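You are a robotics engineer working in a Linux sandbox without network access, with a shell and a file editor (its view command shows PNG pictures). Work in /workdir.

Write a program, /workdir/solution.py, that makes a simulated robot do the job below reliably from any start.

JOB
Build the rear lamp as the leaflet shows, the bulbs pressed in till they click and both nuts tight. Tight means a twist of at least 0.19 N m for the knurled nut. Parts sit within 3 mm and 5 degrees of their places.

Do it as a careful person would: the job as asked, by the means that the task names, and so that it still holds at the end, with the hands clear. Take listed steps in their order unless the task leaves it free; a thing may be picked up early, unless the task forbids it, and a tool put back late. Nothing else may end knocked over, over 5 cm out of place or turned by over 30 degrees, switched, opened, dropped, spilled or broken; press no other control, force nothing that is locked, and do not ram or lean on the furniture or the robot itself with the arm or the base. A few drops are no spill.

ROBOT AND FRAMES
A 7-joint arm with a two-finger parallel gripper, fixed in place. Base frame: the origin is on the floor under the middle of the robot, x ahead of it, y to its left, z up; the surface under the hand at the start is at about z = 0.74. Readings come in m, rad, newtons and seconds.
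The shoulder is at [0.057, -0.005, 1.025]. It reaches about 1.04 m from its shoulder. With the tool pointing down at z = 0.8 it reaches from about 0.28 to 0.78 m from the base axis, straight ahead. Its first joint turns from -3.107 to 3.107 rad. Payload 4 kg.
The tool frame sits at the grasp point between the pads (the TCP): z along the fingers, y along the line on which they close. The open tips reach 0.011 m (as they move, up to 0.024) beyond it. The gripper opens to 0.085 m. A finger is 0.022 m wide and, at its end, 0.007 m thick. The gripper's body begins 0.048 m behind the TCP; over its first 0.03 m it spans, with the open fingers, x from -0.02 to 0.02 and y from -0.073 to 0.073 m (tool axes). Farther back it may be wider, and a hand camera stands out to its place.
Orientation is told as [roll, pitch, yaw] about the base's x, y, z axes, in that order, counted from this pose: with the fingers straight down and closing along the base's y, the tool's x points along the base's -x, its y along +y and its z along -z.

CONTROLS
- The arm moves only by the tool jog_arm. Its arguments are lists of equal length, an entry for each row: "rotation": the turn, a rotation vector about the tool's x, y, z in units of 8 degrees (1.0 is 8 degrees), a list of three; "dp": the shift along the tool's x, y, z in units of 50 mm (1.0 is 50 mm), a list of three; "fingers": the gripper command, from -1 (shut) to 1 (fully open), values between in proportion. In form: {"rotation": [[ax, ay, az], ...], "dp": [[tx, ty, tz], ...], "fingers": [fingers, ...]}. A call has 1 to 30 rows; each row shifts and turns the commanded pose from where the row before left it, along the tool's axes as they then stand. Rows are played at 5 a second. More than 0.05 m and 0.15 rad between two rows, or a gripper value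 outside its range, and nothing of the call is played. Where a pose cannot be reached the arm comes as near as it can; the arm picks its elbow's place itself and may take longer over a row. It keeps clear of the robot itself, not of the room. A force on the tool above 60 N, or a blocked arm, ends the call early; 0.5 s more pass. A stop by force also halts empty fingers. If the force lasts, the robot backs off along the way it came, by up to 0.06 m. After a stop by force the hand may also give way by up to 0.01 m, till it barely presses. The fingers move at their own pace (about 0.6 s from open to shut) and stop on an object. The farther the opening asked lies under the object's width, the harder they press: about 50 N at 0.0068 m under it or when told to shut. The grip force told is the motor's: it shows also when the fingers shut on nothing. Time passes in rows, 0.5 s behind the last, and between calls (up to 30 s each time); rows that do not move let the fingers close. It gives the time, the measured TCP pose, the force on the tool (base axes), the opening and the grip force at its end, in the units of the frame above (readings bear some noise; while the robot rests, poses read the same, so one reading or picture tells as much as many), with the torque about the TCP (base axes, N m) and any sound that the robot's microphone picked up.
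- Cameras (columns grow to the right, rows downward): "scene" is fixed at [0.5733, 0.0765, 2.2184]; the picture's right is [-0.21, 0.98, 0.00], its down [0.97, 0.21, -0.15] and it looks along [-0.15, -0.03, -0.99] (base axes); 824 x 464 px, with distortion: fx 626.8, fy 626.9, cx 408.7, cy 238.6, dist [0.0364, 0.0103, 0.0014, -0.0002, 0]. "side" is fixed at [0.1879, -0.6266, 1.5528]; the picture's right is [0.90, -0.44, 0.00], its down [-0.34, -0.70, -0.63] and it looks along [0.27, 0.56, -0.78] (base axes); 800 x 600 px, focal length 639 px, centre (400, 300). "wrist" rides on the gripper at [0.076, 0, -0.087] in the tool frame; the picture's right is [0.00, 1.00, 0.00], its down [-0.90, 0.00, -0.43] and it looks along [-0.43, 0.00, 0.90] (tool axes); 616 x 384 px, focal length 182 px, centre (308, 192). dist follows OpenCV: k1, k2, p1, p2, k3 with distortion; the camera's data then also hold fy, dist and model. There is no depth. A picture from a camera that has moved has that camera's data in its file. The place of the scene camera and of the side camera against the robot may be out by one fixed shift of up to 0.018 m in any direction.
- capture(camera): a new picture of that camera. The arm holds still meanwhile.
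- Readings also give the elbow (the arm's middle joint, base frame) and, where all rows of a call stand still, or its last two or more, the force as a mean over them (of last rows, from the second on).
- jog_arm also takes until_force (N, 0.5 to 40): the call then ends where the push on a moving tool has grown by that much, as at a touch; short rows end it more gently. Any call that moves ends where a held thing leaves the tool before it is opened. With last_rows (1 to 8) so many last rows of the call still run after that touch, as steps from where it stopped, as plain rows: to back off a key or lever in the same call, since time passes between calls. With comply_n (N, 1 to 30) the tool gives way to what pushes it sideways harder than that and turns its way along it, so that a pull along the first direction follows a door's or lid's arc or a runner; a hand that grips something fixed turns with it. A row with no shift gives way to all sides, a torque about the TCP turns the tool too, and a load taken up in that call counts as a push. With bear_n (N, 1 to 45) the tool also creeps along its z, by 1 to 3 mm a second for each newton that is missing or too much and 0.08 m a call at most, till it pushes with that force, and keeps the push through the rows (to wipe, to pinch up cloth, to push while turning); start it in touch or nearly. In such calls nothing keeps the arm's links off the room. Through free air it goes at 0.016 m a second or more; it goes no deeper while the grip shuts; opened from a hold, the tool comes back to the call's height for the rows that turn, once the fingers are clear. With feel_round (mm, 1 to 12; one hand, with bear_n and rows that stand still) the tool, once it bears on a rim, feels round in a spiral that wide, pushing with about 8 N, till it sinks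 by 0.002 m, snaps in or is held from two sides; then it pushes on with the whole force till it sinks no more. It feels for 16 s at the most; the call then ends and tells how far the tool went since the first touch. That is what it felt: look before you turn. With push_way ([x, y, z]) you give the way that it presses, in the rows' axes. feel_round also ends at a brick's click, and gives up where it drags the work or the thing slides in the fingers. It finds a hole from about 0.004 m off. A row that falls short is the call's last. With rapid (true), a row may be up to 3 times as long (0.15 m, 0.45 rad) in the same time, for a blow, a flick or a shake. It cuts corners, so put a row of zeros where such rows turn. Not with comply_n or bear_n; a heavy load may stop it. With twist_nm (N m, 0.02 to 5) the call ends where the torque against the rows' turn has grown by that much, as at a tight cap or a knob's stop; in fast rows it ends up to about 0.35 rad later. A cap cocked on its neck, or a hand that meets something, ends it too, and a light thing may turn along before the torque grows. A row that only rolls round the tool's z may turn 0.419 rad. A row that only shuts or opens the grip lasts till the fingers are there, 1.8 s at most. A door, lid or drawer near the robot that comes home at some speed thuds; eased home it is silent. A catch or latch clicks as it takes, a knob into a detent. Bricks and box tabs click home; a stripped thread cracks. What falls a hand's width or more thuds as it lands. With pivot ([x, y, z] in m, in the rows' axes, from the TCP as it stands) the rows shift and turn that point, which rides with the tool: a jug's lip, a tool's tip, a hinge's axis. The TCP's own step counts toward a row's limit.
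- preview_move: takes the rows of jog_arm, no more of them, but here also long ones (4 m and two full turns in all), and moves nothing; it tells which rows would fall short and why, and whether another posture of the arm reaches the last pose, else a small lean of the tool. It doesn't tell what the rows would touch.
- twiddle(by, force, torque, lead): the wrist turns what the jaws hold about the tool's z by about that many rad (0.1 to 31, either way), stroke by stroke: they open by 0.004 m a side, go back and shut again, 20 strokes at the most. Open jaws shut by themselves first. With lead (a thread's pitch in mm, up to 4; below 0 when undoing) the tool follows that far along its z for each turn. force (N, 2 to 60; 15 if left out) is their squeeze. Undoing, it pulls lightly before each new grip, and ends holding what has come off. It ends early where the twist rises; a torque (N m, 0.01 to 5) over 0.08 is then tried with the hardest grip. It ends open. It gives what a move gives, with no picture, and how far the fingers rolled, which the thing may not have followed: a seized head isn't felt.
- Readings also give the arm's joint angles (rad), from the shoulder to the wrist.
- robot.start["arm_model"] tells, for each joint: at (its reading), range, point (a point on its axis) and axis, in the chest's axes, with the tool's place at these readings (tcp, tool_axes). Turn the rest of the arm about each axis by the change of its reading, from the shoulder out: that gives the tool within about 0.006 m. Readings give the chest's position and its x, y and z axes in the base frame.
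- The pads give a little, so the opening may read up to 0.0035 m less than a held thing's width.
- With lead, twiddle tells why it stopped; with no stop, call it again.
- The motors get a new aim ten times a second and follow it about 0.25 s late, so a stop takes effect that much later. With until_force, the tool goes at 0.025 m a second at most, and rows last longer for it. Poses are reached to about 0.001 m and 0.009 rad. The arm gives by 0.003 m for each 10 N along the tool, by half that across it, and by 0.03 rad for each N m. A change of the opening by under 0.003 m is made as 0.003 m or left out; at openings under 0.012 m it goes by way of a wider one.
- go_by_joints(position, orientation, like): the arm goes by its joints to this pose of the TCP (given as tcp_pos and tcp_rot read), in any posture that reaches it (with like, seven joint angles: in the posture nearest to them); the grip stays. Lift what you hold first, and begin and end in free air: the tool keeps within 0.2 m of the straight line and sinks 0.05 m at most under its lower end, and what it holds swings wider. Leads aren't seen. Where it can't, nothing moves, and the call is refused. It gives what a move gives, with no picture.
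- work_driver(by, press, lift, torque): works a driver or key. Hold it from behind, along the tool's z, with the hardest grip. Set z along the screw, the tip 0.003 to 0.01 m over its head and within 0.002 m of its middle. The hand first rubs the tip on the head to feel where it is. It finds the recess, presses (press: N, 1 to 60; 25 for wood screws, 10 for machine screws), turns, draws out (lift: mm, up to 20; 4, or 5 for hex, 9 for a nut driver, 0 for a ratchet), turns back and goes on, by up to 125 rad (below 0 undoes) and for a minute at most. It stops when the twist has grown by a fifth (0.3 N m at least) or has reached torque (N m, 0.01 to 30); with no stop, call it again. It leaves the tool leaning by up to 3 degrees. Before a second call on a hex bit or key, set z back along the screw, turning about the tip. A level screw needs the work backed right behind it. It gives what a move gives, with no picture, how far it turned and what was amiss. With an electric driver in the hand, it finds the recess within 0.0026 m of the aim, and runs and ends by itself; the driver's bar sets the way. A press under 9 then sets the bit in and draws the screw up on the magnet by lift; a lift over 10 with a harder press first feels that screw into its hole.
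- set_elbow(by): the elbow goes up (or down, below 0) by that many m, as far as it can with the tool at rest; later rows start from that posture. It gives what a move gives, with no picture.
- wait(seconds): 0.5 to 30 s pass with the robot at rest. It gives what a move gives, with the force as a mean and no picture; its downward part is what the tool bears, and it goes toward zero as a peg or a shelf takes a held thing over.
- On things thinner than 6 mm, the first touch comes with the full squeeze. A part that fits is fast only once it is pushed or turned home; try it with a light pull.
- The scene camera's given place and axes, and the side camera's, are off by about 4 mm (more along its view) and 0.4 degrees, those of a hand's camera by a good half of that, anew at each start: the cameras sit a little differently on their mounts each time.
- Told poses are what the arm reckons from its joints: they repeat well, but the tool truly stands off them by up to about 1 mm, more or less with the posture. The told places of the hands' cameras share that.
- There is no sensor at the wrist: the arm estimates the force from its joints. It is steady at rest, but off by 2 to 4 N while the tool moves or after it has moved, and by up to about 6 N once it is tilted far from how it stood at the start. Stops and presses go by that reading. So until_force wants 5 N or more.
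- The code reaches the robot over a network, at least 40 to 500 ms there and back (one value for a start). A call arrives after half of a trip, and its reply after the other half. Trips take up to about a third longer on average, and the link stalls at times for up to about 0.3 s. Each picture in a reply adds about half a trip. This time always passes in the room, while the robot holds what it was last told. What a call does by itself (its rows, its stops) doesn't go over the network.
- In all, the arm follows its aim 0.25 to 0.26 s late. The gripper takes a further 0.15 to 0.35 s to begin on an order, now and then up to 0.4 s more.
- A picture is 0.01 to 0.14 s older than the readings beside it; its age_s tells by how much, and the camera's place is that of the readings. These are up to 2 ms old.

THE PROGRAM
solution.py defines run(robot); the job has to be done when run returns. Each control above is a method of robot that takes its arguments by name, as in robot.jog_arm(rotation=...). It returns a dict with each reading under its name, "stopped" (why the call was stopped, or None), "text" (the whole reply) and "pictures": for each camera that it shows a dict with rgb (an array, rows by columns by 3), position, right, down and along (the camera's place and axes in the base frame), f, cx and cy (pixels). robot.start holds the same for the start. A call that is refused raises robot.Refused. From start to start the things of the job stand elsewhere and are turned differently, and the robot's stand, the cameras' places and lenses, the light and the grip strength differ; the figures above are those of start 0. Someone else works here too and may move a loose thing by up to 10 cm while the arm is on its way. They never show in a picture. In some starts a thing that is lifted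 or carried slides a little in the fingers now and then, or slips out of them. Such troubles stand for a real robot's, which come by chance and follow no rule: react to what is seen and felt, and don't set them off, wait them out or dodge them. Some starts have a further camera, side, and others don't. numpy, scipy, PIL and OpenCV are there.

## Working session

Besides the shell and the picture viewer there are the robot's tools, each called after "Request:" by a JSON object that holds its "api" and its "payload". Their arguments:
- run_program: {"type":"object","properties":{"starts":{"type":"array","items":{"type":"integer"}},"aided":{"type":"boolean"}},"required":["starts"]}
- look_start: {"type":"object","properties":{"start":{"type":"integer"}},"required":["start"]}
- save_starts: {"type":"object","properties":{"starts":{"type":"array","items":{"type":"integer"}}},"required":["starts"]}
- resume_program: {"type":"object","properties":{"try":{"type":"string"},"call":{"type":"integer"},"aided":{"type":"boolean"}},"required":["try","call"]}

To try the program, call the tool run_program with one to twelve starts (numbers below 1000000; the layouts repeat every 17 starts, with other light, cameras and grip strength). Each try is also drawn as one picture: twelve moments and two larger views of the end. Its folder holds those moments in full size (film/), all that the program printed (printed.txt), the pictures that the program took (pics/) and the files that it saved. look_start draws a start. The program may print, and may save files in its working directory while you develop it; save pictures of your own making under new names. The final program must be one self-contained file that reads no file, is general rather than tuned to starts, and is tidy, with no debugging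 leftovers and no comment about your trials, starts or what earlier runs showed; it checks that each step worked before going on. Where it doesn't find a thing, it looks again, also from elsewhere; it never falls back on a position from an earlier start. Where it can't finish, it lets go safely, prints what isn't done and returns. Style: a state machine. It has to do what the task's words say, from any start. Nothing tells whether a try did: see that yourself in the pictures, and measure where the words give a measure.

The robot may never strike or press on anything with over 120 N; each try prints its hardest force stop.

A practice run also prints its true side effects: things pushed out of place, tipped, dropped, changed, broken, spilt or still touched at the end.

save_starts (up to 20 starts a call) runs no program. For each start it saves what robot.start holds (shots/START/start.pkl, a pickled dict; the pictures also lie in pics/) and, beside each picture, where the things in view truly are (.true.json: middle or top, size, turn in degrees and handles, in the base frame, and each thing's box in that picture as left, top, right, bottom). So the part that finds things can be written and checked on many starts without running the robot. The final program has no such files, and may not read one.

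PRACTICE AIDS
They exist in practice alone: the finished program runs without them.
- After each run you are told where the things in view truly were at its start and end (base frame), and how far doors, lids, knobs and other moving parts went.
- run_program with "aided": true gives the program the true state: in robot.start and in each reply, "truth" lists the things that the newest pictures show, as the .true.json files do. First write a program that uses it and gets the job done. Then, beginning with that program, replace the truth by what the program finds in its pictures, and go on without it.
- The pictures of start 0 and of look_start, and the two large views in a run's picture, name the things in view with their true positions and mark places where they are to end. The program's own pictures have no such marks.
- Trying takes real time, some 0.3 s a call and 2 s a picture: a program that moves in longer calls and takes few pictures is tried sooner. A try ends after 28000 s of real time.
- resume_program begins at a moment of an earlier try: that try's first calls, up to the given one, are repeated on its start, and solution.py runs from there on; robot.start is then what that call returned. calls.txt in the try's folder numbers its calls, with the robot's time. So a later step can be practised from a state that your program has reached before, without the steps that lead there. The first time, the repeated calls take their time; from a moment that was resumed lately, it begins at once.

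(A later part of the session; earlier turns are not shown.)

```bash
cd /workdir && cat src/50_bench.py src/55_hand.py
```

```text
# ---------------------------------------------------------------- the bench and what stands on it

CLUTTER = 0.036
NEAR = 0.13
FRONT_EDGE = 0.17
LEAFLET_HALF, LEAFLET_DEPTH, LEAFLET_TOP = 0.21, 0.2, 0.275
LEAFLET_BODY = np.vstack([box_corners((0, LEAFLET_DEPTH), (-LEAFLET_HALF, LEAFLET_HALF), (0,)),
                          box_corners((0.08, LEAFLET_DEPTH), (-LEAFLET_HALF, LEAFLET_HALF), (LEAFLET_TOP,))])


def finger_points(opening, width):
    """Points on the open fingers, as low as they come while they close to a width; tool frame."""
    y, tip = opening / 2, tip_reach(width)
    finger = box_corners((-0.012, -0.004, 0.004, 0.012), (y + 0.001, y + 0.009), tip - vec(0, 0.01, 0.02, 0.03))
    return np.vstack([finger, finger * (1, -1, 1)])


def hand_points(opening):
    """Points on the hand behind the fingers, its camera and the wrist; tool frame."""
    y, tip = opening / 2, tip_reach(opening)
    knuckle = np.vstack([box_corners((-0.0135, 0, 0.0135), (y, y + 0.021), (tip - 0.036,)),
                         box_corners((-0.0195, 0, 0.0195), (y + 0.016, y + 0.033), (tip - 0.047,)),
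                         box_corners((-0.02, 0.02), (0.045, 0.073), (-0.08,))])
    palm = box_corners((-0.03, 0, 0.03), (-0.025, 0, 0.025), (-0.05, -0.08))
    camera = Mount().told(box_corners((-0.023, 0, 0.023), (-0.023, 0, 0.023), (0.002, -0.026)))
    boxes = np.vstack([box_corners((-0.06,), (-0.025, 0, 0.025), (-0.11, -0.15)), box_corners((0.085,), (-0.045, 0, 0.045), (-0.18,))])
    wrist = lathe([(0.048, -0.13), (0.048, -0.2), (0.055, -0.26), (0.07, -0.32)])[::6]
    return np.vstack([knuckle, knuckle * (1, -1, 1), palm, camera, boxes, wrist])


class Bench:
    """Knows where the lamp and the leaflet stand and what is on the lamp, and so where the hand may go."""

    def __init__(self):
        self.lamp = None
        self.leaflet = None
        self.fitted = []
        self.plates = []

    @property
    def covered(self):
        """How high the plates on the housing reach."""
        return max([0.0] + [part.seat + part.thickness for part, _ in self.fitted if part in PLATES])

    def standing(self):
        """The bodies of the bulbs, lenses and nuts on the lamp."""
        return [self.lamp(part.body + (x, 0, part.seat)) for part, x in self.fitted if part not in PLATES]

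    def hulls(self):
        """The bodies that are left out when a loose part is looked for."""
        studs = [self.lamp(NUT.body + (x, 0, NUT.seat)) for x in STUDS]
        sockets = [self.lamp(Lens.body + (x, 0, Lens.seat)) for x in SOCKETS]
        return [self.lamp(LAMP_BODY), *studs, *sockets] + ([self.leaflet(LEAFLET_BODY)] if self.leaflet else [])

    def solids(self):
        """The lamp as boxes along its axis: (x, half length, half width, top)."""
        boxes = [(0.0, *LAMP_HALF, self.covered)] + [(x, STUD_R, STUD_R, STUD_TOP) for x in STUDS]
        boxes += [(x, 0.011, 0.011, SOCKET_TOP) for x in SOCKETS]
        for part, x in self.fitted:
            half, _, top = part.body.max(0)
            boxes += [] if part in PLATES else [(x, 0.9 * half, 0.9 * half, part.seat + top)]
        return np.array(boxes)

    def headroom(self, points, floor, margin, doubt=0.008):
        """How far the lowest point is above the floor, the lamp and the leaflet, grown by margin and the leaflet also by doubt."""
        ground = np.full(len(points), floor)
        if self.lamp:
            x, y, _ = self.lamp.inv()(points).T[:, :, None]
            at, half_x, half_y, top = self.solids().T
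            if margin > 0.01:
                at, (half_x, half_y), top = 0.0, LAMP_HALF, LAMP_TOP
            inside = (abs(x - at) < half_x + margin) & (abs(y) < half_y + margin)
            ground = np.maximum(ground, (inside * (self.lamp.p[2] + top + min(margin, 0.012))).max(1))
        if self.leaflet:
            x, y, _ = self.leaflet.inv()(points).T
            spare = margin + doubt
            inside = (abs(y) < LEAFLET_HALF + spare) & (-spare < x) & (x < LEAFLET_DEPTH + spare)
            ground = np.maximum(ground, inside * (TABLE + np.minimum(3.3 * (x + spare), LEAFLET_TOP + spare)))
        return float((points[:, 2] - ground).min())

    def risk(self, tool, opening, width, views):
        """Infinite if the hand would hit something fixed; else grows with its low points not seen over bare bench."""
        fingers, hand = tool(finger_points(opening, width)), tool(hand_points(opening))
        if self.headroom(fingers, TABLE - 0.002, 0.0) < 0 or self.headroom(hand, TABLE + 0.008, 0.005) < 0:
            return math.inf
        points = np.vstack([fingers, hand])
        bare = np.max([view.tint_at("bench", points) for view in views] or [np.ones(len(points))], axis=0)
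        blocked = 0.6 * ramp(bare, 0.5, 0.2) * ramp(points[:, 2] - TABLE, CLUTTER + 0.004, 0.012)
        for plate in self.plates:
            local = plate.inv()(points)
            blocked += ramp((PLATE_HALF - abs(local[:, :2])).min(1), 0.0, 0.003) * (local[:, 2] < 0.012)
        return float(blocked.sum())

    def overhang(self, path):
        """How many poses of a path lie out beyond the bench's front edge."""
        return sum(self.lamp.inv()(pose.p)[1] > FRONT_EDGE for pose in path)

    def routes(self, start, goal, points, centre):
        """Ways from start to goal that keep the points clear of everything, as low as they can."""
        found = []
        for dip in (0.0, 0.1, 0.3):
            for extra_turns in (0, 1, -1):
                way = [start] + arc(start, goal, centre, dip, extra_turns)
                needs = vec(*(pose.p[2] - min(0, self.headroom(pose(points), TABLE + CLUTTER + 0.012, 0.02)) for pose in way))
                apart = np.maximum(abs(np.subtract.outer(range(len(way)), range(len(way)))) - 1, 0)
                way = [pose.at_height(z) for pose, z in zip(way, (needs - 0.03 * apart).max(1))]
                found.append(line(start, way[0]) + way[1:] + line(way[-1], goal))
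        return found

    def lamp_in(self, view):
        """The lamp as this picture shows it, which takes out what the arm's posture adds to the error."""
        view = view.masked(self.standing())
        plates = [self.lamp(part.body + UP * part.seat) for part, _ in self.fitted if part in PLATES]
        sights = [(view, lambda eye: housing_edges(eye, self.covered)), (view.masked([self.lamp(LAMP_BODY), *plates]), jig_edges)]
        seen, fit = fit_pose(sights, self.lamp, [0.0007, 0.0007, 0.0002, STIFF, STIFF, 0.002], (3, 1.5, 1.5))
        return seen if fit.share > 0.5 and fit.count > 25 else self.lamp

    def locate_fallen(self, views, part, near):
        """The pose of such a part in any attitude, also on top of other things, from two close pictures."""
        views = [view.masked(self.standing() + [self.leaflet(LEAFLET_BODY)]) for view in views]
        spots = []
        for blob in part.blobs:
            found = [spot for height in np.arange(0.008, 0.085, 0.007) for spot in blob.find(views, flat(near) + UP * (TABLE + height), NEAR)]
            spots += [spot for _, spot in sorted(found, key=lambda spot: -spot[0])[:6]]
        sights = [(view, part.edges) for view in views]

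        def worth(entry):
            return entry[1].count * part.credit(views, entry[0])

        rough = [fit_pose(sights, spot @ attitude, part.tumble, (6, 3, 1.5)) for spot in spots for attitude in part.attitudes]
        fits = [fit_pose(sights, pose, part.tumble, (3, 2, 1.5, 1.5)) for pose, _ in sorted(rough, key=worth)[-8:]]
        fits = [(pose, fit) for pose, fit in fits if worth((pose, fit)) and all(looks_right(view, part, pose, fit, 0.5) for view in views)
                and -0.004 < self.headroom(pose(part.body), TABLE, 0.0, -0.01) < CLUTTER]
        if fits:
            pose = max(fits, key=worth)[0]
            hovering = part.lowest(pose) - TABLE
            return pose.raised(-hovering) if hovering < 0.004 and isinstance(part, Turned) else pose
        on_rim = attitudes(0.011, (math.pi / 2,), np.radians(np.arange(0, 360, 10)))
        guesses = [spot.at_height(max(spot.p[2] - 0.008, TABLE + NUT_R)) @ attitude for spot in spots for attitude in on_rim]
        return nut_on_rim(views, guesses) if part is NUT and spots else None


def nut_on_rim(views, guesses):
    """The pose of a nut that lies on its rim, which shows grey on top while its faces mirror the bench; None if there is none."""
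    greys = [tint_of("grey", view.soft) * view.open for view in views]
    grid = box_corners(range(-3, 4), range(-3, 4), (0,))
    found = []
    for pose in guesses:
        for step in (0.0025, 0.0007):
            scores = sum(weight * view.sample(grey, view.project(pose(points) + step * grid[:, None])).mean(1)
                         for view, grey in zip(views, greys) for points, weight in ((NUT.rim, 1.0), (NUT.beside_rim, -0.6)))
            pose = pose.shifted(step * grid[scores.argmax()])
        found.append((scores.max() / len(views), pose))
    score, pose = max(found, key=lambda entry: entry[0])
    alone = min(view.tint_at("pale", ring(pose(UP * NUT_TOP / 2), 0.025, 36)[0]).mean() for view in views) < 0.05
    return pose if score > 0.7 and alone and all(NUT.shows_knurl(view, pose) for view in views) else None


def fit_held(view, part, holds):
    """Finds a part anew in the hand, given the poses that it has had there.

    Returns its pose (None if it does not show), and whether it has slid or swivelled to a new one.
    """
    across = view.tool.R[:, 1]
    ahead = unit(np.cross(across, UP))
    pads = Pose(view.tool(UP * (tip_reach(view.width) - PAD_DEPTH)), np.array([ahead, across, np.cross(ahead, across)]).T)

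    def fit_from(hold, start, sigma, reaches):
        between = pads.inv() @ view.tool @ hold
        fit = fit_edges([(view, part.edges, lambda x: (pads.nudged(start + x) @ between, None))], sigma, reaches)
        return view.tool.inv() @ pads.nudged(start + fit.x) @ between, fit

    def merit(entry):
        return entry[1].merit

    def likelier(old, new):
        return new if merit(new) > merit(old) + 8 + 0.1 * old[1].count else old

    firm = max((fit_from(hold, np.zeros(6), (part.creep, 0.0002, 0.001, 0.01, 0.005, 0.005), (3, 1.5, 1.5)) for hold in holds), key=merit)
    sunk = max((fit_from(holds[0], vec(0, 0, -down, 0, swivel, 0), (1.5 * part.creep, 0.0003, 0.003, *part.sway), (5, 3, 1.5, 1.5))
                for down in (0.002, 0.007, 0.012, 0.017) for swivel in part.swivels), key=merit)
    best = likelier(firm, sunk)
    for skid in part.skids:
        best = likelier(best, fit_from(firm[0], vec(skid, 0, 0, 0, 0, 0), (0.002, 0.0003, 0.002, *part.sway), (5, 3, 1.5, 1.5)))
    return (best[0], best is not firm) if best[1].share > 0.45 else (None, False)


def looks_right(view, part, pose, fit, least=0.55):
    return fit.share > least and fit.count > 36 * least and part.colour_share(view, pose) > 0.8 * least


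def seen_again(view, part, pose, least=0.38):
    """The part's pose refined in a new picture; None if it is not there."""
    if part is NUT and pose.tilt > 1.5:
        return nut_on_rim([view], [pose]) and pose
    pose, fit = fit_pose([(view, part.edges)], pose, part.play, (4, 3, 1.5, 1.5))
    return pose if looks_right(view, part, pose, fit, least) or (fit.share > least + 0.17 and fit.count > 20) else None


def locate(view, part, near, radius=NEAR):
    """The pose of such a part as it lies ready near a point, from a close picture; None if there is none."""
    found = []
    for score, spot in part.stencil.find([view], flat(near) + UP * (TABLE + part.plan_height), radius, leniency=0.4):
        fits = [(*fit_pose([(view, part.edges)], guess, sigma), trust) for guess, sigma, trust in part.guesses(spot)]
        pose, fit, _ = max(fits, key=lambda entry: entry[1].count * entry[2])
        if looks_right(view, part, pose, fit):
            found.append((fit.share + score - norm(flat(pose.p - near)), pose))
    return max(found, key=lambda entry: entry[0])[1] if found else None


def seen_in_place(view, part, place):
    """The pose of a part that is in a place on the lamp or straight above it; None if the picture shows none."""
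    fits = [fit_pose([(view, part.edges)], place.raised(by), (0.001, 0.001, 0.002, 0.02, 0.02, 0.01), (4, 3, 1.5, 1.5))
            for by in (0.0, 0.005, 0.01)]
    pose, fit = max(fits, key=lambda entry: entry[1].count)
    if part is BEZEL:  # the reflector under it has the same outline
        own, under = (fit_pose([(view, plate.edges)], place.raised(plate.seat - part.seat),
                               (0.0007, 0.0007, 0.0005, 0.005, 0.003, 0.005), (3, 1.5, 1.5))[1] for plate in (BEZEL, REFLECTOR))
        if own.share < under.share + 0.14:
            return None
    return pose if looks_right(view, part, pose, fit, 0.5) else None


# ---------------------------------------------------------------- the hand with its camera

HIGH = 1.12
LOOKING = 0.078


class Hand:
    """Moves the arm round the bench, carries a part and takes the pictures."""

    def __init__(self, robot):
        self.robot, self.arm, self.bench, self.mount = robot, Arm(robot), Bench(), Mount()
        self.fixed = {name: np.zeros(3) for name in robot.start["pictures"] if name != "wrist"}
        self.part, self.held, self.holds, self.edgewise = None, None, [], False

    @property
    def carries(self):
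        return self.arm.load_width is not None

    def points(self):
        own = [finger_points(self.arm.width, self.arm.width), hand_points(self.arm.width)]
        return np.vstack(own + ([self.held(self.part.body)] if self.carries else []))

    def azimuth(self, point):
        return bearing(point - self.arm.kin.shoulder)

    def routes(self, goal):
        """The ways to a pose, best first; a load is kept over the bench."""
        routes = self.bench.routes(self.arm.aim, goal, self.points(), self.arm.kin.shoulder)
        return sorted(routes, key=lambda route: len(route) + (10 * self.bench.overhang(route) if self.carries else 0))

    def go(self, goal):
        if not self.travel(goal):
            raise Trouble("a pose could not be reached")

    def travel(self, goal):
        """Travels towards a pose over everything that stands on the bench; False if the arm falls short of it."""
        arm = self.arm
        least = min(0.1, arm.kin.margin(arm.joints) - 0.02)
        route = next((route for route in self.routes(goal) if arm.kin.follow(route, arm.joints) > least), None)
        if route and not arm.play(route) and "force" in arm.stopped:
            raise Trouble("the hand met something on its way")
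        if self.arrive(goal):
            return True
        self.rise()
        arm.repose(self.lookout(self.azimuth(goal.p)))
        arm.play(max(self.routes(goal), key=lambda route: min(0.1, arm.kin.follow(route, arm.joints))))
        return self.arrive(goal)

    def arrive(self, goal):
        """Makes up for a small shortfall; whether the tool is at the pose then."""
        arm = self.arm
        if arm.miss(goal, 0.0) > 0.002 and arm.miss(goal) < 0.015:
            arm.aim = arm.pose
            arm.move(goal)
        return arm.miss(goal) < 0.008

    def rise(self):
        """Goes up clear of the bench and draws in."""
        arm = self.arm
        arm.move(arm.aim.at_height(max(arm.aim.p[2], TABLE + 0.12)))
        outwards = flat(arm.aim.p - arm.kin.shoulder)
        arm.move(arm.aim.shifted(-unit(outwards) * max(0.0, norm(outwards) - 0.5)).at_height(HIGH))

    def lookout(self, azimuth):
        """A pose high up and near the shoulder, not so far round that the hand would meet the robot's body."""
        azimuth = float(np.clip(azimuth, -1.6, 1.6))
        return Pose(flat(self.arm.kin.shoulder) + 0.4 * heading(azimuth) + UP * HIGH, tool_axes(azimuth + math.pi, -0.5))

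    def straight_down(self, point):
        return Pose(point, tool_axes(self.azimuth(point) + math.pi))

    def look(self):
        self.arm.rest()
        return View(self.robot.capture(camera="wrist")["pictures"]["wrist"], self.arm.width, self.mount)

    def look_round(self):
        """New pictures from the fixed cameras, by name, with the arm left out."""
        views = {}
        for name, shift in self.fixed.items():
            views[name] = View(self.robot.capture(camera=name)["pictures"][name]).masked(self.arm.hulls())
            views[name].camera = views[name].told.shifted(shift)
        return views

    def viewpoint(self, target, distance, yaw, pitch, slant):
        """The tool's pose that puts the camera at a distance from a target, looking down at that slant."""
        sight = tool_axes(yaw, slant)[:, 2]
        return Pose(target - distance * sight, tool_axes(yaw, pitch)) @ Pose(-CAMERA_AT)

    def look_from(self, options):
        """Takes a picture from the best of some (cost, pose); None if the hand can be at none of them."""
        points = self.points()
        clear = [(cost, self.arm.kin.ease(pose), pose) for cost, pose in options
                 if self.bench.headroom(pose(points), TABLE + CLUTTER + 0.012, 0.015) > 0]
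        rated = [(cost - ease, pose) for cost, ease, pose in clear if ease > 0]
        if not rated:
            return None
        self.travel(min(rated, key=lambda entry: entry[0])[1])
        return self.look()

    def look_at(self, target, distance=0.2):
        """Looks at a point from above, as straight down as it can."""
        outwards = self.azimuth(target) + math.pi
        return self.look_from([(abs(slant) + 0.3 * abs(swivel) + 5 * farther,
                                self.viewpoint(target, distance + farther, outwards + swivel, pitch, slant))
                               for swivel in (0.0, 0.8, -0.8, 1.6, -1.6) for farther in (0.0, 0.04)
                               for pitch, slant in ((-0.35, 0.0), (0.0, 0.1), (-0.6, -0.3), (-0.85, -0.5), (0.0, 0.4), (0.3, 0.4))])

    def look_from_beside(self):
        """Looks at the same place as before, from a hand's width to one side."""
        return self.look_from([(5 * (higher - abs(aside)), (self.arm.aim @ Pose((0, aside, 0))).raised(higher))
                               for aside in (0.09, -0.09, 0.05, -0.05) for higher in (0.0, 0.04)])

    def look_at_load(self):
        """Takes a picture and finds the carried part in the hand anew; returns the view with the part left out."""
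        view = self.look()
        held, slid = fit_held(view, self.part, self.holds)
        self.held = held or self.held
        if slid:
            self.holds.append(held)
        return view.masked([(view.tool @ self.held)(self.part.body)])

    def make_room(self):
        """Spreads the fingers a little, which eases aside a loose neighbour that stopped them on their way down."""
        arm, opening = self.arm, self.arm.opening
        arm.grip(min(OPEN, opening + 0.009))
        arm.move(arm.aim.raised(0.005))
        arm.grip(opening)

    def close(self, part, pose, grasp):
        """Shuts the fingers on a part, which squares it up between the pads; a plate that leans may come up on edge."""
        arm = self.arm
        arm.grip(max(0.0, grasp.width - part.squeeze))
        gripped = arm.grips(grasp.width, part.wider)
        self.edgewise = not gripped and part in PLATES and pose.tilt > 0.2 and 0.0005 < arm.width < min(0.02, grasp.width - 0.01)
        if self.edgewise:
            pose = part.on_edge(pose, grasp.tool)
        elif not gripped:
            arm.grip(grasp.opening)
            raise Trouble(f"the fingers did not close on the {part.name}")
        error = arm.pose.inv() @ grasp.tool
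        self.held = Pose(error.p * (1, 0, 1), turn(turn_of(error.R) * (0, 1, 0))) @ grasp.tool.inv() @ pose
        self.part, self.holds, arm.load_width = part, [self.held], arm.width

    def let_go(self, gap=0.006):
        self.arm.grip(min(OPEN, self.arm.width + 2 * gap))
        self.arm.move(self.arm.aim.raised(0.06), 0.02)

    def set_down(self, gap=0.008):
        """Lowers whatever is between the fingers till it bears on something, and lets go."""
        self.arm.load_width = None
        self.arm.feel(TABLE + 0.005, 0.004)
        self.let_go(gap)
```

```bash
cd /workdir && sed -n 1,300p src/60_job.py
```

```text
# ---------------------------------------------------------------- the state machine

MOST_TROUBLES, MOST_TAKES, MOST_SEARCHES, MOST_FINDS = 20, 24, 4, 5
LOOKOUTS = (-0.35, 1.4)
RAILS_BEGIN = 0.22
NUDGES = 0.0008 * vec((0, 0), (-1, 0), (1, 0), (-0.5, 0.8), (0.5, -0.8), (-2, 0), (2, 0), (0.5, 0.8), (-0.5, -0.8),
                      (0, 1.8), (0, -1.8), (-3, 0), (3, 0))
THREAD, RUN_DOWN = 0.001, 0.0056
TORQUES, TIGHT = (0.4, 0.3, 0.25), 0.25


class Stuck(Trouble):
    """The job cannot be finished."""


class Job:
    """Each state is a method that does one thing, checks it and returns the next state.

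    survey -> calibrate -> (for each part: find -> plan -> take -> bring -> insert -> check) -> tighten -> withdraw -> report.
    In place of check, a bulb goes through press, and a nut through gauge and run_down. A part that cannot be fitted as it
    lies first goes through draw_near or lay_down, and one that does not go on through draw_out. After a trouble, recover
    frees the hand and goes on at the state in resume.
    """

    def __init__(self, robot):
        self.hand = Hand(robot)
        self.arm, self.bench, self.kin = self.hand.arm, self.hand.bench, self.hand.arm.kin
        self.resume = self.survey
        self.tight, self.seen_standing = False, False
        self.troubles, self.takes, self.searches, self.fittings = 0, 0, 0, 0
        self.survey_views, self.hints, self.finds, self.failed_grasps = [], [], [], []
        self.pose, self.view, self.choice, self.resting_place, self.lined_up, self.nut_height = [None] * 6
        self.to_check_again = [step for step in STEPS if isinstance(step[0], Lens)][:-1]

    @property
    def steps_left(self):
        return [step for step in STEPS if step not in self.bench.fitted]

    @property
    def part(self):
        return self.steps_left[0][0]

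    @property
    def x(self):
        return self.steps_left[0][1]

    @property
    def verify(self):
        """The state that tells whether the part has got to its place."""
        return self.look_in_socket if self.part is BULB else self.gauge if self.part is NUT else self.check

    def run(self, state):
        while state:
            try:
                state = state()
            except (Trouble, ArithmeticError, LookupError, ValueError, cv2.error) as trouble:
                state = self.after(state, trouble)

    def after(self, state, trouble):
        """The state that follows a trouble."""
        print(f"trouble: {trouble}")
        self.troubles += 1
        if state in (self.give_up, self.withdraw):
            return self.withdraw if state == self.give_up else self.report
        if isinstance(trouble, Slip):
            self.hints = [self.arm.pose.p] + [self.arm.pose.p + NEAR * heading(angle) for angle in FULL_TURN[::2]]
        return self.give_up if isinstance(trouble, Stuck) or self.troubles > MOST_TROUBLES else self.recover

    def count_try(self):
        self.takes += 1
        if self.takes > MOST_TAKES:
            raise Stuck(f"the {self.part.name} cannot be fitted")

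    def begin_step(self):
        """Turns to the next part; the lenses lie loose, so the first ones are checked again before the bezel goes on."""
        self.troubles, self.takes, self.searches = 0, 0, 0
        self.hints, self.finds, self.failed_grasps = [], [], []
        self.resume = self.find if self.steps_left else self.tighten
        if self.steps_left and self.part is BEZEL and self.to_check_again:
            self.bench.fitted.remove(self.to_check_again.pop())
            self.resume, self.hints = self.check, [self.bench.lamp((self.x, 0, 0))]
        return self.resume

    def end_step(self):
        self.bench.fitted.append((self.part, self.x))
        return self.begin_step

    # ------------------------------------------------------------ getting to know the bench

    def survey(self):
        """Finds the housing roughly, from two places of the arm."""
        self.arm.grip(LOOKING)
        self.hand.rise()
        here = self.hand.azimuth(self.arm.pose.p)
        self.survey_views = []
        for azimuth in sorted(LOOKOUTS, key=lambda angle: abs(angle - here)):
            self.arm.repose(self.hand.lookout(azimuth - 0.15 * (self.troubles % 4)))
            self.survey_views += [("wrist", self.hand.look()), *self.hand.look_round().items()]
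        middle = flat(self.kin.shoulder) + UP * (TABLE + HOUSING_TOP)
        found = [spot for _, view in self.survey_views for spot in HOUSING_STENCIL.find([view], middle, 0.7)]
        if not found:
            raise Trouble("the housing is not in sight")
        lamp = max(found, key=lambda spot: spot[0])[1]
        amber_left = np.cross(lamp.p - middle, lamp.R[:, 0])[2] > 0
        self.bench.lamp = upright(lamp.p, lamp.yaw + (0 if amber_left else math.pi))
        self.find_leaflet()
        return self.calibrate

    def find_leaflet(self):
        behind = self.bench.lamp.at_height(TABLE) @ upright((0, -0.25, 0), -math.pi / 2)
        yaws = behind.yaw + np.radians(np.arange(-40, 41, 4))
        found = [spot for _, view in self.survey_views for spot in LEAFLET_STENCIL.find([view], behind.p, 0.25, yaws)]
        if not found:
            raise Trouble("the leaflet is not in sight")
        self.bench.leaflet = max(found, key=lambda spot: spot[0])[1]

    def calibrate(self):
        """Measures the housing from close by, and with it how the cameras truly sit."""
        hand, lamp = self.hand, self.bench.lamp
        hand.mount = Mount()
        view = hand.look_at(lamp.p, 0.22)
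        spots = view and HOUSING_STENCIL.find([view], lamp.p, 0.06, lamp.yaw + np.radians(np.arange(-10, 11, 2)))
        if not spots:
            raise Trouble("the housing is not where it seemed to be")
        lamp, views = spots[0][1], []
        for swivel, pitch, slant in ((0.0, 0.3, 0.6), (0.0, 0.0, 0.1), (math.pi / 2, 0.0, 0.1)):
            hand.go(hand.viewpoint(lamp.p, 0.17, lamp.yaw + math.pi / 2 + swivel, pitch, slant))
            views.append(hand.look())
        hand.mount.true, lamp, fit = calibrate(views, hand.mount, lamp)
        if fit.share < 0.6:
            raise Trouble("the housing could not be measured")
        self.bench.lamp = lamp
        for name in hand.fixed:
            views = [view for camera, view in self.survey_views if camera == name]
            spots = [spot for view in views for spot in HOUSING_STENCIL.find([view], lamp.p, 0.04)]
            if spots:
                hand.fixed[name] += flat(lamp.p - max(spots, key=lambda spot: spot[0])[1].p)
            for view in views:
                view.camera = view.told.shifted(hand.fixed[name])
        self.find_leaflet()
        self.survey_views = []
        return self.begin_step

    # ------------------------------------------------------------ finding a part

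    def spots(self, views, leniency):
        middle = self.bench.lamp.at_height(TABLE + self.part.plan_height).p
        found = [spot for view in views
                 for spot in self.part.stencil.find([view.masked(self.bench.hulls())], middle, 0.7, leniency=leniency)]
        return [spot.p for _, spot in sorted(found, key=lambda spot: -spot[0]) if norm(flat(spot.p - self.kin.shoulder)) < 1.05]

    def leads(self):
        """Places where the part may be, likeliest first; each source is asked only when those before are used up."""
        hand, lamp = self.hand, self.bench.lamp
        yield from self.hints
        yield from self.spots(hand.look_round().values(), 1.5)[:2]
        for swivel in (1.0, -1.0):
            hand.travel(hand.lookout(hand.azimuth(lamp.p) + swivel))
            yield from self.spots([hand.look(), *hand.look_round().values()], 1.0)[:3]
        for y, along in ((0.13, np.arange(0.4, -0.7, -0.2)), (-0.12, np.arange(-0.6, 0.5, 0.2)), (0.0, np.arange(0.5, -0.6, -0.2))):
            yield from (lamp((x, y, 0)) for x in along)

    def sight(self, lead):
        """The part's pose from two close looks near a lead; it may lie anyhow, also on other things."""
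        self.view = self.hand.look_at(flat(lead) + UP * (TABLE + 0.01))
        ready = self.view and locate(self.view.masked(self.bench.hulls()), self.part, lead)
        second = self.view and self.hand.look_from_beside()
        if not second:
            return ready
        credit = self.part.credit([self.view, second], ready) if ready else 0.0
        again = ready and seen_again(second, self.part, ready, 0.5)
        if credit == 1 and again and norm(again.p - ready.p) < 0.0025:
            return ready
        return self.bench.locate_fallen([self.view, second], self.part, lead) or (ready if credit and self.troubles % 3 == 0 else None)

    def find(self):
        """Goes from lead to lead till the hand camera shows the part; a place that keeps failing waits for the next search."""
        self.resume = self.find
        self.arm.grip(LOOKING)
        visited = []
        for lead in self.leads():
            while not count_near(lead, visited) and count_near(lead, self.finds) < MOST_FINDS:
                visited.append(lead)
                self.pose = self.sight(lead)
                close = self.pose and norm(flat(self.pose.p - lead)) < (NEAR if self.searches % 2 else 0.05)
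                if close and count_near(self.pose.p, self.finds) < MOST_FINDS:
                    self.hints = [self.pose.p]
                    if self.in_place(self.bench.lamp):
                        return self.verify if self.part in (BULB, NUT) else self.end_step
                    self.finds.append(self.pose.p)
                    return self.plan
                lead = self.pose.p if self.pose else lead
        self.finds, self.searches = [], self.searches + 1
        raise (Trouble if self.searches < MOST_SEARCHES else Stuck)(f"the {self.part.name} is not in sight")

    # ------------------------------------------------------------ taking a part

    def fittings_for(self, held):
        """The ways to set the part on the lamp from this hold, as (ease, turn), best first."""
        found = []
        for yaw in self.part.seat_yaws(held):
            tool = self.bench.lamp @ upright((self.x, 0, self.part.entry), yaw) @ held.inv()
            if self.bench.headroom(tool(hand_points(0.04)), TABLE + CLUTTER, -0.01) > 0:
                found.append((self.kin.ease(tool) + 0.02 * self.kin.margin(self.kin.posture(tool)), yaw))
        return sorted((entry for entry in found if entry[0] > 0.1), reverse=True)

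    def rated_grasps(self):
        """The grasps that the arm can make on the part as it lies, as (cost, number, direct), cheapest first."""
        rated = []
        for number, grasp in enumerate(self.part.grasps(self.pose)):
            cost = grasp.cost + self.bench.risk(grasp.tool, grasp.opening, grasp.width, [self.view])
            cost += 2 * sum(norm(tool.p - grasp.tool.p) + 0.05 * norm(tool.R - grasp.tool.R) < 0.015 for tool in self.failed_grasps)
            ease = min(self.kin.ease(grasp.tool.raised(by)) for by in (0.0, 0.06)) if cost < math.inf else -1
            if ease > 0:
                direct = grasp.direct and bool(self.fittings_for(grasp.tool.inv() @ self.pose))
                rated.append((cost + 1 - ease + (0 if direct else 3), number, direct))
        return sorted(rated)

    def handy(self, pose, views=()):
        """Whether a part that lay like this could be taken with ease, and fitted or stood up from that hold."""
        return any(self.bench.risk(grasp.tool, grasp.opening, grasp.width, views) + grasp.cost * grasp.direct < 0.7
                   and self.kin.ease(grasp.tool) > 0.5 and (grasp.rights or self.fittings_for(grasp.tool.inv() @ pose))
                   for grasp in self.part.grasps(pose) if grasp.rights or grasp.direct and grasp.cost < 0.5)

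    def place_on_rails(self):
        """Where a plate that lies too far out on the rails could be drawn to; None if it is not on them."""
        lamp, pose = self.bench.lamp, self.pose
        along = lamp.inv()(pose.p)[0]
        level = upright(pose.p, pose.yaw).at_height(TABLE + RAIL_TOP)
        places = [level.shifted(-distance * lamp.R[:, 0]) for distance in np.arange(0.06, along - RAILS_BEGIN, 0.02)]
        if not places or not TABLE + 0.003 < pose.p[2] < TABLE + RAIL_TOP + 0.003:
            return None
        return next(filter(self.handy, places), places[-1])

    def bare_places(self, R, views):
        """Poses in which the part, turned like R and then about the vertical, lies on bare bench; nearest first."""
        middle = self.part.body.mean(0)
        shape = (self.part.body - middle) @ R.T
        around = np.vstack([(shape * (1, 1, 0) + 0.035 * heading(angle)) * scale for angle in FULL_TURN for scale in (0.5, 1.0)])
        spots = self.bench.lamp.at_height(TABLE)(box_corners(np.arange(-0.66, 0.5, 0.03), np.arange(-0.24, 0.125, 0.03), (0,)))
        spots = [spot for spot in spots if 0.3 < norm(flat(spot - self.kin.shoulder)) < 0.75]
        offered = []
        for spot in sorted(spots, key=lambda spot: norm(spot - self.pose.p)):
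            if all(norm(spot - other) > 0.05 for other in offered):
                for yaw in sorted(wrap(FULL_TURN), key=abs):
                    if np.max([view.tint_at("bench", upright(spot, yaw)(around)) for view in views], axis=0).min() > 0.5:
                        offered.append(spot)
                        yield upright(spot - UP * shape[:, 2].min(), yaw) @ Pose(-R @ middle, R)

    def place_on_bench(self, grasp, laying, views):
        """Where the part could be laid down from this grasp, to be taken better; None if nowhere."""
        R = laying(grasp.tool.R[:, 1]) @ self.pose.R
        hold = self.pose.inv() @ grasp.tool
        lowest_of_hand = (hold(hand_points(grasp.opening)) @ R[2]).min() - (self.part.body @ R[2]).min()
        second_best = None
        for place in self.bare_places(R, views) if lowest_of_hand > 0.008 else ():
            tool = place @ hold
            if self.kin.ease(tool) > 0.3 and self.bench.risk(tool, grasp.opening, grasp.width, views) < 1.0:
                if self.handy(self.part.lying(place), views):
                    return place
                second_best = second_best or place
        return second_best if R[2, 2] > self.pose.R[2, 2] + 0.5 else None

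    def plan(self):
        """Chooses the grasp; where none leads to the lamp, also a place to bring the part to for a better one."""
        self.count_try()
        others = [plate for plate in PLATES if self.part in PLATES and PLATES.index(plate) > PLATES.index(self.part)]
        self.bench.plates = list(filter(None, (locate(self.view, plate, self.pose.p, 0.16) for plate in others)))
        views, grasps = None, self.part.grasps(self.pose)
        for laying, (_, self.choice, direct) in itertools.product(self.part.layings(self.pose), self.rated_grasps()[:40]):
            grasp = grasps[self.choice]
            if direct:
                self.resting_place = None
                return self.take
            if grasp.width:
                views = views or [view.masked(self.bench.hulls()) for view in (self.view, *self.hand.look_round().values())]
            self.resting_place = self.place_on_bench(grasp, laying, views) if grasp.width else self.place_on_rails()
            if self.resting_place:
                return self.take if grasp.width else self.draw_near
        raise Trouble(f"no way to take the {self.part.name}")

    def confirm(self):
        """Checks that the part is still where it was seen; returns the chosen grasp for its refined pose."""
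        pose = seen_again(self.hand.look(), self.part, self.pose)
        if pose is None:
            raise Trouble(f"the {self.part.name} is no longer where it was")
        self.pose = pose
        return self.part.grasps(pose)[self.choice]

    def reach_for(self, short):
        """Lowers the fingers to the chosen grasp, or to within short of it."""
        hand, arm = self.hand, self.arm
        grasp = self.part.grasps(self.pose)[self.choice]
        top = max(TABLE + CLUTTER, self.pose(self.part.body)[:, 2].max())
        above = grasp.tool.raised(top + 0.012 - grasp.tool(finger_points(grasp.opening, grasp.opening))[:, 2].min())
        arm.opening = grasp.opening
        self.failed_grasps.append(grasp.tool)
        hand.go(above)
        grasp = self.confirm()
        arm.move(grasp.tool.at_height(above.p[2]))
```

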